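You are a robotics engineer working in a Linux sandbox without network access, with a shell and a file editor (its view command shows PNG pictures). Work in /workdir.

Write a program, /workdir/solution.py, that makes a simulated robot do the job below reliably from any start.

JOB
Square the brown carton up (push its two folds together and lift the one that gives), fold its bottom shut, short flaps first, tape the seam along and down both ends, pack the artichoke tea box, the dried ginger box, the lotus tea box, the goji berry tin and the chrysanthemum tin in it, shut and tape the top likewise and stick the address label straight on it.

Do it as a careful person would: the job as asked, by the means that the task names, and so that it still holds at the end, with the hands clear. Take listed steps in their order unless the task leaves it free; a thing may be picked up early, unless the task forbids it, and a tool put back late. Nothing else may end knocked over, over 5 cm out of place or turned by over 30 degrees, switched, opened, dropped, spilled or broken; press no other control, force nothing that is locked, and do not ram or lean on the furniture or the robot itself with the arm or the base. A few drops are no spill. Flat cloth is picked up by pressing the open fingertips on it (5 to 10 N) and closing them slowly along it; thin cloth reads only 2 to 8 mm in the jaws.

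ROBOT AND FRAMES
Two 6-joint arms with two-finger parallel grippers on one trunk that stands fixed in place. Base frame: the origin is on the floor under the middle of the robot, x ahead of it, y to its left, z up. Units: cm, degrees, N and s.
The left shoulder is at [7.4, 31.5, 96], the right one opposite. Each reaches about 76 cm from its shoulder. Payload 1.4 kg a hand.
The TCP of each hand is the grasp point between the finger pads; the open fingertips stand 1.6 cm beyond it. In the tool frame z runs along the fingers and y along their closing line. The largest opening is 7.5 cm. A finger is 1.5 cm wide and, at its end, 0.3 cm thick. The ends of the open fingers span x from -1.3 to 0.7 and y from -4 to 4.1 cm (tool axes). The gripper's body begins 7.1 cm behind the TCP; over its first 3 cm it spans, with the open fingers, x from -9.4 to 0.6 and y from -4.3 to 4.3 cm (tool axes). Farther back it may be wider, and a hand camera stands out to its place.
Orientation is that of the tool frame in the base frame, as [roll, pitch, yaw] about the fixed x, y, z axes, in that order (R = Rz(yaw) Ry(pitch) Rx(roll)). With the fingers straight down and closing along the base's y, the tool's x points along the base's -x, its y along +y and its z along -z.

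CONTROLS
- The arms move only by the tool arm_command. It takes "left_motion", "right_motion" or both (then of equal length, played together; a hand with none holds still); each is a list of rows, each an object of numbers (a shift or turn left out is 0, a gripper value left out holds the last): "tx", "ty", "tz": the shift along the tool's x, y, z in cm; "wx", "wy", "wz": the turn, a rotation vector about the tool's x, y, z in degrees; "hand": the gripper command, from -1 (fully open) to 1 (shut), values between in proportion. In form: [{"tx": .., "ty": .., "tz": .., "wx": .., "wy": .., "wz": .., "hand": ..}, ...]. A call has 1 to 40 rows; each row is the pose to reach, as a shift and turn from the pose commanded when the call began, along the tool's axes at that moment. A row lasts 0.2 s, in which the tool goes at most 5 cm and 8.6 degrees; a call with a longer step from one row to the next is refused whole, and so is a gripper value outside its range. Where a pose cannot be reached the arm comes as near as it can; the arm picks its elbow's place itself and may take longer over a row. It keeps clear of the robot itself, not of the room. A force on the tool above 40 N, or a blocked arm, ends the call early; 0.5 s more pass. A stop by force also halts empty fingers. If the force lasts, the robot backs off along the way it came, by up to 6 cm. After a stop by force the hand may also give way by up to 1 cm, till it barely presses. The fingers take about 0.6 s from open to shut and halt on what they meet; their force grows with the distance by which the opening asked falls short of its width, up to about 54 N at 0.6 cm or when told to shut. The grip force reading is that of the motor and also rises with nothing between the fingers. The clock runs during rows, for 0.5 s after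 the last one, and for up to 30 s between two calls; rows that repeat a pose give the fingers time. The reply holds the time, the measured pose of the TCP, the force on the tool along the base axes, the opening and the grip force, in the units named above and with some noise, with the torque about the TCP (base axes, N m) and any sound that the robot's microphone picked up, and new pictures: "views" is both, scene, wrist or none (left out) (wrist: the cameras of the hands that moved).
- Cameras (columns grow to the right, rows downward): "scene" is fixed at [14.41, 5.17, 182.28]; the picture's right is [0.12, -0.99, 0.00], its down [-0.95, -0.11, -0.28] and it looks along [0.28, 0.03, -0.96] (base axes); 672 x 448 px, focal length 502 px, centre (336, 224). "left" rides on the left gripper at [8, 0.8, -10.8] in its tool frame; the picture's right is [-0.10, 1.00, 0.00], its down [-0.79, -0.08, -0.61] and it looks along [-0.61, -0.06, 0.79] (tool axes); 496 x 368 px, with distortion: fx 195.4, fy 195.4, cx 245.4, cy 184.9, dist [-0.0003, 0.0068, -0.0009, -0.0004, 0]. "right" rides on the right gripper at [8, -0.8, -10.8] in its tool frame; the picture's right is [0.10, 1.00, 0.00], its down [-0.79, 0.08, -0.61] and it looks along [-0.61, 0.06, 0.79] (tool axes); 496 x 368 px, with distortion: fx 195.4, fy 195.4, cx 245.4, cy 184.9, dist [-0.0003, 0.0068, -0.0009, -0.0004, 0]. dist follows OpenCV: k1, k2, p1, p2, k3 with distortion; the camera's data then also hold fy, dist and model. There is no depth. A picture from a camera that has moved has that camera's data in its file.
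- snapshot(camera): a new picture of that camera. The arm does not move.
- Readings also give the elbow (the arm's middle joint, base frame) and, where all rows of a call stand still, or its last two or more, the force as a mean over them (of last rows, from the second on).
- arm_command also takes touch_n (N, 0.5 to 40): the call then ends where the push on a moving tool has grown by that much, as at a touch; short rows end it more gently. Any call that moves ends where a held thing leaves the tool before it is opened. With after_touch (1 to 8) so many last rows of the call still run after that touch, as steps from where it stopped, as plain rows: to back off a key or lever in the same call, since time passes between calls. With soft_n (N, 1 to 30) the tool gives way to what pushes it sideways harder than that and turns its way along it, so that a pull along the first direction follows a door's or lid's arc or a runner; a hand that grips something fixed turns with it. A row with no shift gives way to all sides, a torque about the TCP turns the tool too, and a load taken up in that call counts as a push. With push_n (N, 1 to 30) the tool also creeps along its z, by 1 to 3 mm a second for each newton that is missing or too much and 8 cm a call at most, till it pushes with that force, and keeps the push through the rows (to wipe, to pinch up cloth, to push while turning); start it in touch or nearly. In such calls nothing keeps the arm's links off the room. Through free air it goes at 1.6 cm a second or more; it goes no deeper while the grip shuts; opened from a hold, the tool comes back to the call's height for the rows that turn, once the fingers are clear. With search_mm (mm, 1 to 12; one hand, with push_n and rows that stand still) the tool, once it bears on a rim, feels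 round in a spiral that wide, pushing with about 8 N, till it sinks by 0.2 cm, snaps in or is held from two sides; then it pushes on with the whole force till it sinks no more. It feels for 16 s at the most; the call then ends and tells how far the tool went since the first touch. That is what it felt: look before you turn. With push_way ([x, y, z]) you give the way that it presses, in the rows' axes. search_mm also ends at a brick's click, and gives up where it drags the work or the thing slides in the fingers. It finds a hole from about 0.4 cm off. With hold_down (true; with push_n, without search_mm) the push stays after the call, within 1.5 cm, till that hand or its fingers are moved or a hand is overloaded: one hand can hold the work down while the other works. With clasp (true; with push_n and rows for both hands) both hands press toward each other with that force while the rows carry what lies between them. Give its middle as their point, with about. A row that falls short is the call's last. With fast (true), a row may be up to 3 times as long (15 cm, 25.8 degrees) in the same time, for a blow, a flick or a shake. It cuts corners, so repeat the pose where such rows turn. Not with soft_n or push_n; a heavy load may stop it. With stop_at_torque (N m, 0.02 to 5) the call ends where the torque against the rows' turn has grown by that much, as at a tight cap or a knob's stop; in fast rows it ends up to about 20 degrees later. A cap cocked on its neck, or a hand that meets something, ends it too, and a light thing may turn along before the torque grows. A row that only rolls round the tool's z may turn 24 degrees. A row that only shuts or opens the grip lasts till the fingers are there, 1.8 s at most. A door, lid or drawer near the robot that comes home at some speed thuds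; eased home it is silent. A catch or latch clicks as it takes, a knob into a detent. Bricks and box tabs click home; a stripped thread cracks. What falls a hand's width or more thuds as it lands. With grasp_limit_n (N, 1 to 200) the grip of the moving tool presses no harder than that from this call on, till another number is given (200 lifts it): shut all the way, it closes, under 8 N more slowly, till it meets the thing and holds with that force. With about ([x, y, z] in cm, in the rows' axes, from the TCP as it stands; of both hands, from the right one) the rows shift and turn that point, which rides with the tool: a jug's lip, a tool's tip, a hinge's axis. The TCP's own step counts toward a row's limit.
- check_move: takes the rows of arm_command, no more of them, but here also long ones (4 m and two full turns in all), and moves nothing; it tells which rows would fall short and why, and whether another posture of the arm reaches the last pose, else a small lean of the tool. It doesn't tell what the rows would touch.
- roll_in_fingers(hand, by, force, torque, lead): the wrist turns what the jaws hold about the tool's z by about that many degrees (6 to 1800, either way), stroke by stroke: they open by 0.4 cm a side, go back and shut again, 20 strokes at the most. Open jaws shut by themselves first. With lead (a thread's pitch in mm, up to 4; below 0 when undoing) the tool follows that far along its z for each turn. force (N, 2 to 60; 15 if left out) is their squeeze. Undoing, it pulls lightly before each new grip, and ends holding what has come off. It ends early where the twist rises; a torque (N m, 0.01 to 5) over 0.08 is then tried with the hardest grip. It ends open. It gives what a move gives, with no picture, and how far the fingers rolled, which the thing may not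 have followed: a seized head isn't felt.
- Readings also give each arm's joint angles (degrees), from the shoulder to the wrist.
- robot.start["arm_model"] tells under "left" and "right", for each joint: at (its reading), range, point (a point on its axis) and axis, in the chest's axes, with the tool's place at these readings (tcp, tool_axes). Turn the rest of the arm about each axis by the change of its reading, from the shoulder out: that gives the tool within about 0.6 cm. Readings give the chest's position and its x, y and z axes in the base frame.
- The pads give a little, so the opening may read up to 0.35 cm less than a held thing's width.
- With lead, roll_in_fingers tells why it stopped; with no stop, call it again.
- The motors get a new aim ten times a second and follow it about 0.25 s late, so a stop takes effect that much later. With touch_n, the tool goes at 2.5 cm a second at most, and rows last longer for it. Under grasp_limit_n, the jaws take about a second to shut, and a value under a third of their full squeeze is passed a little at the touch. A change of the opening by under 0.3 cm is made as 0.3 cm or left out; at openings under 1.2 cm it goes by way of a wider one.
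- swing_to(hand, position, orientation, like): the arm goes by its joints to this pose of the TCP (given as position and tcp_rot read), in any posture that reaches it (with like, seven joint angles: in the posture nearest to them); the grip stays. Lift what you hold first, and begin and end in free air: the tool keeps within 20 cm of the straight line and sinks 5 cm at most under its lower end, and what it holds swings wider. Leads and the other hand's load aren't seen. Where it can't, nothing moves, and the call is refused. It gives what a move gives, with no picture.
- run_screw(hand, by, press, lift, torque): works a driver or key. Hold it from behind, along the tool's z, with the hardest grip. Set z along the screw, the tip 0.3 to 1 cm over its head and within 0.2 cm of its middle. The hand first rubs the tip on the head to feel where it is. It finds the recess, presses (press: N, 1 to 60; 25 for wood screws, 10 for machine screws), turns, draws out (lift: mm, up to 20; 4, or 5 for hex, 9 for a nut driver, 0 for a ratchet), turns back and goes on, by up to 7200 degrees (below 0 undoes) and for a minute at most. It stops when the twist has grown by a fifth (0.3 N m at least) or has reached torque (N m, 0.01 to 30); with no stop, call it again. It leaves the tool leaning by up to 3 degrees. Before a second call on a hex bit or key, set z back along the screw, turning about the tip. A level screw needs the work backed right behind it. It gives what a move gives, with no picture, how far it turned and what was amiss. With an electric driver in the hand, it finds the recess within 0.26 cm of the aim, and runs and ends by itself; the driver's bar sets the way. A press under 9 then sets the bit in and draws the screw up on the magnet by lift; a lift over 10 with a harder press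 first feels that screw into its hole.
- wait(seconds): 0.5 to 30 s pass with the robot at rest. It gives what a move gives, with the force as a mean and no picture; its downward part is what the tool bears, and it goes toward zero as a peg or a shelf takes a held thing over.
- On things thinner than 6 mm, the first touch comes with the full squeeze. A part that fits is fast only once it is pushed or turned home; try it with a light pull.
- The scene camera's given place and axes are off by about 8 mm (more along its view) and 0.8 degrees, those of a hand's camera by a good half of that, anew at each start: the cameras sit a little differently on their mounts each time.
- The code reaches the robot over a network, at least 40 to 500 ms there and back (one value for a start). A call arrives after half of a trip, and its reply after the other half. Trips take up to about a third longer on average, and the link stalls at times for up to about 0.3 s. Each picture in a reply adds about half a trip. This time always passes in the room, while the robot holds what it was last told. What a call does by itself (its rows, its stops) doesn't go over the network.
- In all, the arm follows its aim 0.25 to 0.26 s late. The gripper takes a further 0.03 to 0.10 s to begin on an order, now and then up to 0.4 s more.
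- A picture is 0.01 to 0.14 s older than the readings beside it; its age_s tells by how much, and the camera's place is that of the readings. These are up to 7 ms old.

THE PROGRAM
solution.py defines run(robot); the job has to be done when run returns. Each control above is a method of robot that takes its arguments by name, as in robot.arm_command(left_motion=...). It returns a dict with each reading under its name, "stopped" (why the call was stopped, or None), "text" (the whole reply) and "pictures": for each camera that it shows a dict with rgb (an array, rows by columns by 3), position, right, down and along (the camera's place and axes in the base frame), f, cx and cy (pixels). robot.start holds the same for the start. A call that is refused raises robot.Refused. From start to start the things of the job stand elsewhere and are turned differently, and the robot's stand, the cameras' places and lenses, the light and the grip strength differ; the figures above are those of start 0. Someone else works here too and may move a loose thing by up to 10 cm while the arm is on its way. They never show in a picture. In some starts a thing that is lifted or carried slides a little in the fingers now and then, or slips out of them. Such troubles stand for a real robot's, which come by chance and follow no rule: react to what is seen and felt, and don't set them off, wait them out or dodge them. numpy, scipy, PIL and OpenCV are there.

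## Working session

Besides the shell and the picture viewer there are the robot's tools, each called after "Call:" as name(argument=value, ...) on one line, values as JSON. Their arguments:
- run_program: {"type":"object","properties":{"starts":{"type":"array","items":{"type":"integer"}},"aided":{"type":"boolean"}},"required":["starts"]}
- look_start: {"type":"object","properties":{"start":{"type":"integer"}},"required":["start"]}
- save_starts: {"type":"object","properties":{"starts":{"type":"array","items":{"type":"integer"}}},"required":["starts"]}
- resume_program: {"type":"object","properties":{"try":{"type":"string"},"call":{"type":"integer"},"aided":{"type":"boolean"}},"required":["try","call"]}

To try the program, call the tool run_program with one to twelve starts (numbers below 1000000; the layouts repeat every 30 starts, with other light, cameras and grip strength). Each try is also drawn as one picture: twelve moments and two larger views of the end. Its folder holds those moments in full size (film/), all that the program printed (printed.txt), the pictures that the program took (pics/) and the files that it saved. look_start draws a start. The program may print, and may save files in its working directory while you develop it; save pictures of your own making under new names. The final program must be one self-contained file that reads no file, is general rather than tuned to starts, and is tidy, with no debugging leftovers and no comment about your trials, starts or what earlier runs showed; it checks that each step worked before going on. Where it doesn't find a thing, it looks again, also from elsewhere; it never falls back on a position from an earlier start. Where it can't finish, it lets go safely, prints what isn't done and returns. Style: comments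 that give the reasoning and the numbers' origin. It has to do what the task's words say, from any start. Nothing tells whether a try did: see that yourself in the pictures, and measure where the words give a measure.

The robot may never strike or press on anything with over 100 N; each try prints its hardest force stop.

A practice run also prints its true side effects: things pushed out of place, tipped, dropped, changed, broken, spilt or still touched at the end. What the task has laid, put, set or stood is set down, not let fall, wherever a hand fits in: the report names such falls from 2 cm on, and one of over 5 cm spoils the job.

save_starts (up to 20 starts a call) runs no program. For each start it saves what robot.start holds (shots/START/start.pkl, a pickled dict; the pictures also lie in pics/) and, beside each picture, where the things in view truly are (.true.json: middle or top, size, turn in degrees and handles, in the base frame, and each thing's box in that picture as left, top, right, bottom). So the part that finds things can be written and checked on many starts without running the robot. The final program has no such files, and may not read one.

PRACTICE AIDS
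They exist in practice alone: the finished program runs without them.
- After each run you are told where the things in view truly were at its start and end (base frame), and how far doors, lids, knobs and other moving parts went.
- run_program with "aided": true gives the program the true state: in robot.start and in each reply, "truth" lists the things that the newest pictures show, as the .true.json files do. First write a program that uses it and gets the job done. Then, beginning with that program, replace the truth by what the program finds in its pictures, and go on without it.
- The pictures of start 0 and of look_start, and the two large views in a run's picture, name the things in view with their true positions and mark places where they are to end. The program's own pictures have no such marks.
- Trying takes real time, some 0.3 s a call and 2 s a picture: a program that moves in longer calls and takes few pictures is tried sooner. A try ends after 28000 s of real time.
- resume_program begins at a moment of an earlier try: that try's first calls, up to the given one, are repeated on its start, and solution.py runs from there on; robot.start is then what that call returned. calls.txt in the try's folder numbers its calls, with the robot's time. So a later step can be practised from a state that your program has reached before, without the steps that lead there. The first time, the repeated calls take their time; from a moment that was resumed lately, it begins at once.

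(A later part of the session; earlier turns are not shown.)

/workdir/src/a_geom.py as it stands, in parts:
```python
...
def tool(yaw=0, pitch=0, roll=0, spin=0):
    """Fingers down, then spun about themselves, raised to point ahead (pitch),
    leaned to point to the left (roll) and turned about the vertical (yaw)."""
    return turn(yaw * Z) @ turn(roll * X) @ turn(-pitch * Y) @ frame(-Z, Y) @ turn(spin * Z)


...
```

```bash
cd /workdir; cut -c1-190 runs/018_start89/log.txt | sed 's/ ltf=1//; s/C (.*) y-1.. t90//'
```

```text
   body (41.0 -4.4 86.6) yaw -27  bbf=-3 bw=90 rw=90 lw=90 
52 short 12 l f4.0 a17 r5.6 F5 r f4.0 a14 r5.8 F6  bbf=-3 rbf=12 bw=92 lbf=11 rw=88 lw=88
53 short 35 l f3.5 a28 r5.6 F12 r f3.8 a33 r5.7 F5  bbf=-3 rbf=31 bw=92 lbf=22 rw=88 lw=88
54 short 60 l f4.2 a55 r5.1 F8 r f4.1 a58 r5.5 F5  bbf=-3 rbf=56 bw=92 lbf=52 rw=88 lw=88
55 short 85 l f4.6 a85 r5.0 F7 r f4.2 a84 r5.3 F4  bbf=-3 rbf=81 bw=92 lbf=86 rw=88 lw=88
56 short 110 l f4.6 a111 r4.5 F6 r f4.3 a107 r4.9 F4  bbf=-3 rbf=103 bw=92 lbf=113 rw=88 lw=88
57 short 125 l f4.5 a126 r4.3 F4 r f4.5 a126 r4.6 F3  bbf=-3 rbf=121 bw=92 lbf=127 rw=88 lw=88
58 short 140 l f4.5 a141 r4.2 F7 r f4.4 a141 r4.2 F8  bbf=-3 rbf=134 bw=92 lbf=142 rw=88 lw=88
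   body (41.0 -4.3 86.6) yaw -26  bbf=-3 rbf=134 bw=92 lbf=143 lw=88 
   body (41.0 -4.3 86.6) yaw -26  bbf=-3 rbf=80 bw=92 lbf=85 lw=88 
   body (41.0 -4.3 86.6) yaw -26  bbf=-3 rbf=141 bw=92 lbf=145 lw=88 
   body (41.0 -4.3 86.6) yaw -26  bbf=-3 rbf=85 bw=92 lbf=88 lw=88 
   body (41.0 -4.3 86.6) yaw -26  bbf=-3 rbf=85 bw=92 lbf=88 lw=88 
75 long 12 l f6.0 a13 r6.4 F6 r f6.0 a18 r6.0 F10  bbf=13 rbf=85 bw=92 lbf=88 fbf=13 lw=88
76 long 30 l f5.9 a20 r3.9 F12 r f5.3 a19 r5.7 F7  bbf=17 rbf=86 bw=92 lbf=88 fbf=14 lw=88 btf=4
77 long 30 l f6.6 a22 r3.7 F8 r f6.4 a24 r5.6 F9  bbf=22 rbf=86 bw=91 lbf=88 fbf=14 lw=89 btf=4
78 long 50 l f7.1 a108 r0.7 F6 r f7.0 a52 r5.1 F7  bbf=55 rbf=88 lbf=88 fbf=3 btf=5
79 long 70 l f6.3 a100 r2.3 F9 r f6.8 a80 r4.3 F4  bbf=82 rbf=89 bw=89 lbf=89 fbf=3 lw=91 ftf=-5 btf=4
80 long 90 l f5.2 a98 r3.4 F10 r f6.1 a93 r3.9 F5  bbf=90 rbf=90 bw=88 lbf=90 fbf=3 lw=92 ftf=-6 btf=12
   body (44.7 -7.5 86.6) yaw -31  bbf=74 rbf=88 bw=89 lbf=89 fbf=3 rw=91 lw=91 ftf=-2 
   body (44.7 -7.5 86.6) yaw -31  bbf=46 rbf=85 bw=89 lbf=88 fbf=3 rw=91 lw=91 ftf=-2 
   body (45.0 -7.7 86.7) yaw -31 C (38.4 -3.7 86.8) y-121 t91 bbf=54 rbf=86 bw=89 lbf=88 fbf=3 lw=91 ftf=-2 btf=2 
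   body (44.8 -7.7 86.6) yaw -31  bbf=46 rbf=85 bw=89 lbf=88 fbf=3 rw=91 lw=91 btf=1 
   body (44.8 -7.7 86.6) yaw -31  bbf=46 rbf=85 bw=89 lbf=88 fbf=3 rw=91 lw=91 btf=1 
   body (44.8 -7.7 86.6) yaw -31  bbf=46 rbf=85 bw=89 lbf=88 fbf=3 rw=91 btf=1 
```

```bash
cd /workdir
ls tmp/*.png | head -40; ls runs; cat exp/e7.py | head -50; grep -il gun runs/*/log.txt | head
```

```text
tmp/a.png
tmp/b.png
tmp/m0.png
tmp/m1.png
tmp/m2.png
tmp/m3.png
tmp/m4.png
tmp/z0.png
tmp/z1.png
003_start0
004_start29
005_start12
005_start26
005_start27
005_start29
006_start12
006_start26
006_start27
006_start29
007_start12
007_start26
007_start27
007_start29
009_start119
009_start149
009_start179
009_start209
009_start239
009_start269
009_start29
009_start299
009_start329
009_start359
009_start59
009_start89
010_start119
010_start149
010_start179
010_start29
010_start59
010_start89
011_start119
011_start179
011_start29
011_start89
012_start119
012_start29
012_start89
013_start119
013_start29
013_start89
014_start119
014_start29
014_start89
015_start89
016_start89
017_start89
018_start89
HOME = dict(left=Pose([28, 40, 100], tool(0, 20)), right=Pose([28, -40, 100], tool(0, 20)))
def theta(x):
    v = [180 - t['now'] if n == 'back wall' else t['now'] for n, t in x.new.items() if n.endswith(' wall') and 'now' in t]
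    return v[0] if v else -1
def squaring(x, tries):
    x.T.setdefault('brown carton', dict(centre=[46.8, 1, 74.2], yaw=-90, tilt=0)); x.travel(opening=dict(left=0, right=0), **HOME); x.snap('scene')
    for k, (lr, lg, rr, rg, lift) in enumerate(tries):
        c = vec(*x.T['brown carton']['centre'][:2], 74); Q = turn((x.T['brown carton']['yaw'] + 90) * Z); ey = Q @ Y; yaw = heading(Q @ X)
        RL, RR = tool(yaw, 0, -lr), tool(yaw, 0, rr)
        # the tip point: inner tip edge at the fold, outer tip edge on the table
        A = c + ey * (11 + (0.3 + lg / 2) * cos(lr)) + Z * (0.3 + lg / 2) * sin(lr)
        C = c - ey * (26 + (0.3 + rg / 2) * cos(rr)) + Z * (0.3 + rg / 2) * abs(sin(rr))
        L = lambda P, f=0, d=0: tip_at(P, RL).pushing(-f * ey - d * Z)
        R = lambda P, f=0, d=0: tip_at(P, RR).pushing(f * ey - d * Z)
        if k == 0: x.travel(left=L(A + 1.2 * ey + 10 * Z), right=R(C - 1.2 * ey + 10 * Z))
        x.move(left=L(A + 1.0 * ey + 1.5 * Z), right=R(C - 1.0 * ey + 1.5 * Z), speed=15, opening=dict(left=lg, right=rg), rest=2)
        x.move(left=L(A + 1.0 * ey, 0, 5), right=R(C - 1.0 * ey, 0, 5), speed=5)
        print('TRY', (lr, lg, rr, rg, lift), f1(x.tip('left') - A), f1(x.tip('right') - C), x.width('left'), x.width('right'))
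        A[2], C[2] = x.tip('left')[2], x.tip('right')[2]
        x.move(left=L(A, 3, 3), right=R(C, 3, 1), speed=4); x.move(left=L(A, 6, 3), right=R(C, 6, 0), speed=6)
        o = ' '; 
        for f in (7, 10, 13, 16, 20, 24):
            x.move(left=L(A, f, 3), right=R(C + lift * Z, f), speed=6, rest=2)
            o += '%d:%.1f/%.1f ' % (f, theta(x), x.tip('right')[2] - C[2])
            if theta(x) > 6 or norm(x.tip('left') - x.tip('right')) < 35: break
        x.show('f%d' % f, more=o)
        if theta(x) > 6 and k >= len(tries) - 2: return c, ey, A, C, L, yaw
        x.move(left=[L(A, 4, 3), L(A, 0, 2)], right=[R(C, 4), R(C)], speed=8)
        x.move(left=L(A + ey + 2 * Z), right=R(C - ey + 2 * Z), speed=10)
def erect(x, c, ey, A, C, L, yaw):
    B = c - 11 * ey + 0.35 * Z
    arc = lambda th, r=15.3: r * (-cos(th) * ey + sin(th) * Z)
    R = lambda P, f, rho: tip_at(P, tool(yaw, 0, rho)).pushing(f)
    ref = x.tip('right') - (B + arc(theta(x))); print('ref', ref)
    for th in (25, 45, 65, 85):
        x.move(left=L(A, 4, 3), right=R(B + arc(th) - .3 * Z, 4 * unit(A - B - arc(th)), -th / 3), speed=8); x.show('th%d' % th, more=x.carton())
    sh = -8 * ey; B = B + sh; A = A + sh
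    x.move(left=L(A, 4, 1), right=R(B + arc(85) - .3 * Z, 4 * unit(A - B - arc(85)), -28), speed=5); x.show('shift', more=x.carton())
    x.move(left=L(A, 3, 1), right=R(B + arc(92) - .3 * Z, 3 * ey - 9 * Z, -35), speed=5); x.show('press', more=x.carton()); x.snap('scene')
    x.move(left=[L(A + 2 * ey + 2 * Z), L(A + 4 * ey + 14 * Z)], speed=15); x.travel(left=look_pose('left', vec(28, 22, 100), (45, -8, 80), Z)); x.show('alone', more=x.carton()); x.snap('left')
    for top in (115, 135, 150):
        for th in range(top - 20, top + 1, 10):
            x.move(right=R(B + arc(th) - .3 * Z, 2 * ey - 8 * Z, -35), speed=6); x.show('th%d' % th, ['right'], more=x.carton())
        x.snap('left')
    for th in (130, 110, 100, 90, 80):
        x.move(right=R(B + arc(th, 16.5), 0 * Z, -35), speed=6); x.show('back%d' % th, ['right'], more=x.carton())
    x.move(right=x.goal['right'] + 8 * Z); x.show('free', ['right'], x.carton()); x.call('wait', seconds=5); x.show('free', ['right'], x.carton()); x.snap('left', 'scene')
HAND = Pose([-18.5, 3.1, -1], frame([sin(10), 0, -cos(10)], -Y))
def gun_truth(x):
    t = x.T['red tape gun']; return x.thing('red tape gun')
runs/007_start29/log.txt
runs/010_start29/log.txt
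runs/010_start59/log.txt
```

```bash
cd /workdir; ls src exp tmp; wc -l src/* exp/*
```

```text
exp:
c1.py
e1.py
e10.py
e11.py
e2.py
e3.py
e4.py
e5.py
e6.py
e7.py
e8.py
e9.py

src:
a_geom.py
b_move.py
x_base.py
x_move.py
z_dev.py

tmp:
a.png
b.png
camerr.py
dat.jsonl
fake.py
fitload.py
fk
kin.py
log.txt
m0.png
m1.png
m2.png
m3.png
m4.png
mo.py
mont.py
o1
o2
ov.py
pnp.py
r.py
reach.py
rect.py
res.py
s1.py
s2.py
s3.py
s4.py
stats.py
sync.py
t1.py
z0.png
z1.png
  160 src/a_geom.py
  105 src/b_move.py
   51 src/x_base.py
   81 src/x_move.py
   59 src/z_dev.py
  105 exp/c1.py
   38 exp/e1.py
   10 exp/e10.py
    5 exp/e11.py
   31 exp/e2.py
   36 exp/e3.py
   36 exp/e4.py
  107 exp/e5.py
  103 exp/e6.py
   74 exp/e7.py
   59 exp/e8.py
   67 exp/e9.py
 1127 total
```

```bash
cd /workdir; cat src/a_geom.py src/b_move.py src/z_dev.py
```

```text
import math

import cv2
import numpy as np
from scipy.optimize import least_squares
from scipy.spatial.transform import Rotation

SIDES = ('left', 'right')
X, Y, Z = np.eye(3)


def vec(*v):
    return np.array(v, float)


def norm(v):
    return float(np.linalg.norm(v))


def unit(v):
    return np.asarray(v, float) / norm(v)


def sin(deg):
    return math.sin(math.radians(deg))


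def cos(deg):
    return math.cos(math.radians(deg))


def wrap(deg, period=360):
    return (deg + period / 2) % period - period / 2


def heading(v):
    return math.degrees(math.atan2(v[1], v[0]))


def turn(v):
    """Rotation matrix of a rotation vector in degrees."""
    return cv2.Rodrigues(np.radians(np.asarray(v, float)))[0]


def turn_of(R):
    return np.degrees(Rotation.from_matrix(R).as_rotvec())


def nearest_rotation(M):
    u, _, vt = np.linalg.svd(M)
    return u @ vt


def frame(z, y):
    """Axes with z as given and y as near to the given one as it can be."""
    z = unit(z)
    x = unit(np.cross(y, z))
    return np.column_stack([x, np.cross(z, x), z])


def tool(yaw=0, pitch=0, roll=0, spin=0):
    """Fingers down, then spun about themselves, raised to point ahead (pitch),
    leaned to point to the left (roll) and turned about the vertical (yaw)."""
    return turn(yaw * Z) @ turn(roll * X) @ turn(-pitch * Y) @ frame(-Z, Y) @ turn(spin * Z)


class Pose:
    """A place and its axes; 'a @ b' is b, given in a's axes."""

    def __init__(self, p=(0, 0, 0), R=None):
        self.p = np.array(p, float)
        self.R = np.eye(3) if R is None else R
        self.push = None

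    def pushing(self, force, at=None):
        """This pose for a hand that is to push with a force (base axes) at a point of the tool."""
        pose = Pose(self.p, self.R)
        pose.push = (np.asarray(force, float), TIP if at is None else at)
        return pose

    def __matmul__(self, other):
        if isinstance(other, Pose):
            return Pose(self.p + self.R @ other.p, self.R @ other.R)
        return self.p + np.asarray(other, float) @ self.R.T

    def __add__(self, shift):
        return Pose(self.p + shift, self.R)

    def inv(self):
        return Pose(-self.R.T @ self.p, self.R.T)

    def toward(self, other, share):
        return Pose(self.p + share * (other.p - self.p), self.R @ turn(share * turn_of(self.R.T @ other.R)))

    def gap(self, other):
        return norm(other.p - self.p), norm(turn_of(self.R.T @ other.R))


TIP = vec(0, 0, 1.6)  # the fingertips in the tool frame


def tip_at(point, R):
    return Pose(point - R @ TIP, R)


JOINTS = [0, 1, 3, 4, 5, 6]  # the third of the seven readings belongs to no joint


class Chain:
    """Kinematics of one arm, from the robot's own arm model."""

    def __init__(self, start, side):
        model, chest = start['arm_model'][side], np.array(start['chest position'])
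        self.zero = np.array(model['at'])[JOINTS]
        self.low, self.high = np.array(model['range'])[JOINTS].T
        self.low[2] = 18  # the elbow is straight at 13 degrees; stay on one side of that
        self.points = np.array(model['point'])[JOINTS] + chest
        self.axes = np.array([unit(model['axis'][j]) for j in JOINTS])
        self.tcp = Pose(np.array(model['tcp']) + chest, nearest_rotation(np.array(model['tool_axes']).T))

    def links(self, q):
        """The tool's pose, and each joint's point and axis."""
        R, t, points, axes = np.eye(3), np.zeros(3), [], []
        for point, axis, angle in zip(self.points, self.axes, q - self.zero):
            points.append(R @ point + t)
            axes.append(R @ axis)
            Q = turn(axis * angle)
            t, R = t + R @ (point - Q @ point), R @ Q
        return Pose(t, R) @ self.tcp, np.array(points), np.array(axes)

    def pose(self, q):
        return self.links(q)[0]

    def track(self, goal, q):
        """Joint angles for a pose, in the posture nearest to q, and what is missed (cm)."""
        q = np.array(q, float)
        for _ in range(40):
            now, points, axes = self.links(q)
            miss = np.r_[goal.p - now.p, 20 * np.radians(turn_of(goal.R @ now.R.T))]
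            if norm(miss) < 0.02:
                break
            jac = np.vstack([np.cross(axes, now.p - points).T, 20 * axes.T])
            step = np.degrees(jac.T @ np.linalg.solve(jac @ jac.T + 0.3 * np.eye(6), miss))
            q = np.clip(q + step * min(1, 20 / abs(step).max()), self.low, self.high)
        return q, norm(miss)

    def solve(self, goal):
        """Joint angles for a pose, with the arm pointing at it, and what is missed."""
        base = -heading(goal @ vec(-4.4, 0, -16.6) - self.points[0])
        best = None
        for wrist in ((30, 90, 0), (-30, 90, 90), (-30, 90, -90)):
            found = self.track(goal, [base, 30, 100, *wrist])
            if best is None or found[1] < best[1]:
                best = found
            if best[1] < 0.05:
                break
        return best

    def margin(self, q):
        return float(np.minimum(q - self.low, self.high - q).min())


# The joints act as springs (N m per radian; from how far the tool gives under a known force).
STIFFNESS = vec(80, 80, 80, 10, 10, 10)
ROW_S = 0.2


class Arms:
    """Moves the arms to poses in the base frame. The joints are soft, so the pose sent (the
    aim) lies beyond the pose wanted (the goal) by what the push and the load will bend them."""

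    def __init__(self, robot, start):
        self.robot = robot
        self.chain = {s: Chain(start, s) for s in SIDES}
        self.reply = robot.start
        self.goal = {s: self.pose(s) for s in SIDES}
        self.aim = dict(self.goal)
        self.load = dict.fromkeys(SIDES)  # weight as an upward force, and its point in the tool frame

    def call(self, control, **args):
        reply = getattr(self.robot, control)(**args)
        if control != 'snapshot':
            self.reply = reply
        return reply

    def pose(self, side):
        angles = self.reply[side + '_tcp_rot']
        return Pose(self.reply[side + '_position'], Rotation.from_euler('xyz', angles, degrees=True).as_matrix())

    def tip(self, side):
        return self.pose(side) @ TIP

    def joints(self, side):
        return np.array(self.reply[side + '_joint angles'])[JOINTS]

    def width(self, side):
        return self.reply[side + '_width']

    def aims(self, side, goals):
        chain, q, aims = self.chain[side], self.joints(side), []
        for goal in goals:
            pushes = [push for push in (goal.push, self.load[side]) if push]
            if pushes:
                q, _ = chain.track(goal, q)
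                now, points, axes = chain.links(q)
                torque = sum(np.cross(axes, (now @ at - points) / 100) @ force for force, at in pushes)
                goal = chain.pose(q + np.degrees(torque / STIFFNESS)) @ now.inv() @ goal
            aims.append(goal)
        return aims

    def move(self, speed=20, spin=40, opening=None, rest=0, **args):
        """Straight lines through the poses given as left= and right= (cm/s, degrees/s).
        Returns why the robot stopped, or None."""
        goals = {s: args.pop(s) for s in SIDES if s in args}
        goals = {s: [g] if isinstance(g, Pose) else g for s, g in goals.items()}
        ways = {s: self.aims(s, g) for s, g in goals.items()}
        rows = {s: [self.aim[s]] for s in ways}
        for k in range(max(map(len, ways.values()))):
            legs = {s: (rows[s][-1], way[min(k, len(way) - 1)]) for s, way in ways.items()}
            far, round_ = np.max([a.gap(b) for a, b in legs.values()], axis=0)
            count = max(1, math.ceil(max(far / speed, round_ / spin) / ROW_S - 1e-6))
            for s, (a, b) in legs.items():
                rows[s] += [a.toward(b, (i + 1) / count) for i in range(count)]
        rows = {s: r[1:] + r[-1:] * rest for s, r in rows.items()}
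        for first in range(0, len(next(iter(rows.values()))), 40):
            part = {s: r[first:first + 40] for s, r in rows.items()}
            motions = {s + '_motion': [self.row(s, p, opening) for p in part[s]] for s in part}
            reply = self.call('arm_command', **motions, **args)
            for s in part:
                self.goal[s], self.aim[s] = goals[s][-1], part[s][-1]
                if reply['stopped'] or s + ' hand out of reach' in reply['text']:
                    self.goal[s] = self.pose(s)
                    self.aim[s], = self.aims(s, [self.goal[s]])
            if reply['stopped']:
                return reply['stopped']
        return None

    def row(self, side, pose, opening):
        step = self.aim[side].inv() @ pose
        row = dict(zip(('tx', 'ty', 'tz', 'wx', 'wy', 'wz'), map(float, np.r_[step.p, turn_of(step.R)].round(4))))
        if opening and side in opening:
            row['hand'] = float(np.clip(1 - 2 * opening[side] / 7.5, -1, 1))
        return row

    def grip(self, side, opening, **args):
        return self.move(**{side: self.goal[side]}, opening={side: opening}, rest=2, **args)

    def by_joints(self, side, *goals):
        """Poses along the way on which the joints turn evenly from goal to goal."""
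        chain, way = self.chain[side], [self.goal[side]]
        q, _ = chain.track(way[0], self.joints(side))
        for goal in goals:
            end, _ = chain.solve(goal)
            fine = [chain.pose(q + t * (end - q)) for t in np.linspace(0, 1, 81)[1:]]
            for pose, after in zip(fine, fine[1:]):
                far, round_ = way[-1].gap(after)
                if far > 3.8 or round_ > 7.5:
                    way.append(pose)
            way.append(goal)
            q = end
        return way[1:]

    def travel(self, opening=None, **goals):
        ways = {s: self.by_joints(s, *([g] if isinstance(g, Pose) else g)) for s, g in goals.items()}
        return self.move(**ways, opening=opening)

# ---------------- development layer ----------------
import json, time, os
np.set_printoptions(suppress=True, linewidth=200)
_LOG = open('log.txt', 'w'); _DAT = open('dat.jsonl', 'w')
def print(*a):
    _LOG.write(' '.join(map(str, a)) + '\n'); _LOG.flush()
FP = {29: [20.4, 2.1, 185], 59: [14, 56.4, 167.4], 89: [26, 3.5, 181.4], 119: [17.9, -17, 178.9], 149: [16, 36.9, 176.8], 179: [17.2, 1.3, 182.7], 209: [24.4, -20.2, 177.9], 239: [30.6, -62.7, 146.9], 269: [15, -59.6, 194.8], 299: [10.7, 29.4, 207.9], 329: [21.9, 15.8, 183.9], 359: [21.5, 1.5, 181.6]}
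def variant(robot):
    c = np.array(robot.start['pictures']['scene']['position'])
    return int(np.argmin([norm(c - p) for p in FP.values()]))
def f1(v): return '(' + ' '.join('%.1f' % x for x in v) + ')'
class Dev(Arms):
    def __init__(s, robot, start=None):
        res = globals().get('RESUME')
        super().__init__(robot, res['start'] if res else robot.start); s.n = 0; s.T = {}; s.take(robot.start)
        if res:
            s.n = res['n']
            for h in SIDES:
                s.aim[h] = Pose(res['cmd'][h][0], np.array(res['cmd'][h][1]))
                if res.get('load', {}).get(h): s.load[h] = tuple(map(np.array, res['load'][h]))
                if hasattr(type(robot), 'mark'): robot.q[h] = s.chain[h].solve(s.aim[h])[0]; s.goal[h] = s.aim[h]; s.reply = robot.reply()
    def move(s, **kw):
        r = super().move(**kw)
        _DAT.write(json.dumps(dict(n=s.n, cmd={h: [s.aim[h].p.tolist(), s.aim[h].R.tolist()] for h in SIDES}, load={h: s.load[h] and [np.array(v).tolist() for v in s.load[h]] for h in SIDES})) + '\n'); _DAT.flush()
        return r
    def take(s, r):
        s.new = {t['name'].replace('brown carton ', ''): t for t in r.get('truth', [])}; s.T.update(s.new)
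    def call(s, control, **kw):
        s.n += 1; r = super().call(control, **kw); s.take(r)
        extra = [l[:150] for l in r['text'].split('\n') if l and not l.startswith(('left_', 'right_', 'chest', 'clock', 'left joints', 'right joints', 'stopped'))]
        if control != 'snapshot' and (extra or r['stopped']): print('   >>', s.n, (r['stopped'] or '')[:80], *[e for e in extra if 'stops so far' not in e])
        return r
    def snap(s, *cams):
        for c in cams: r = s.call('snapshot', camera=c)
        return r
    def show(s, tag='', hands=SIDES, more=''):
        _DAT.write(json.dumps(dict(n=s.n, tag=tag, cmd={h: [s.aim[h].p.tolist(), s.aim[h].R.tolist()] for h in SIDES}, r={k: v for k, v in s.reply.items() if k not in ('pictures', 'text', 'arm_model')})) + '\n'); _DAT.flush()
        o = '%d %s' % (s.n, tag)
        for h in hands:
            o += ' |%s %s e%.1f F%s' % (h[0], f1(s.tip(h)), s.pose(h).gap(s.goal[h])[0], str(np.round(s.reply[h + '_wrist_force']).astype(int).tolist()).replace(',', ''))
            if 0.1 < s.width(h) < 7.3: o += ' w%.2f' % s.width(h)
        print(o, more)
        if hasattr(type(s.robot), 'mark'): s.robot.mark(tag)
    def carton(s):
        c = s.T.get('brown carton')
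        return 'C ' + ('%s y%.0f t%.0f ' % (f1(c['centre']), c['yaw'], c['tilt']) if c else '') + ' '.join('%s=%.0f' % (''.join(w[0] for w in n.split()), t['now']) for n, t in s.T.items() if 'now' in t and ('wall' in n and n in s.new or 'flap' in n and abs(t['now']) > 1))
    def thing(s, name):
        t = s.T.get(name)
        return '' if not t else '%s y%.0f t%.0f z%s %s' % (f1(t['centre']), t['yaw'], t['tilt'], f1(t['foot_top_z']), f1(t['handles'][0]) if 'handles' in t else '')
def look_pose(side, place, target, down):
    sg = 1 if side == 'left' else -1
    Rc = nearest_rotation(np.column_stack([[-0.10 * sg, 1, 0], [-0.79, -0.08 * sg, -0.61], [-0.61, -0.06 * sg, 0.79]]))
    return Pose(place, frame(vec(*target) - place, down)) @ Pose([8, 0.8 * sg, -10.8], Rc).inv()
def run(robot):
    try: main(robot)
    except Exception:
        import traceback; print(traceback.format_exc()[-900:])
        if hasattr(type(robot), 'mark'): raise
```

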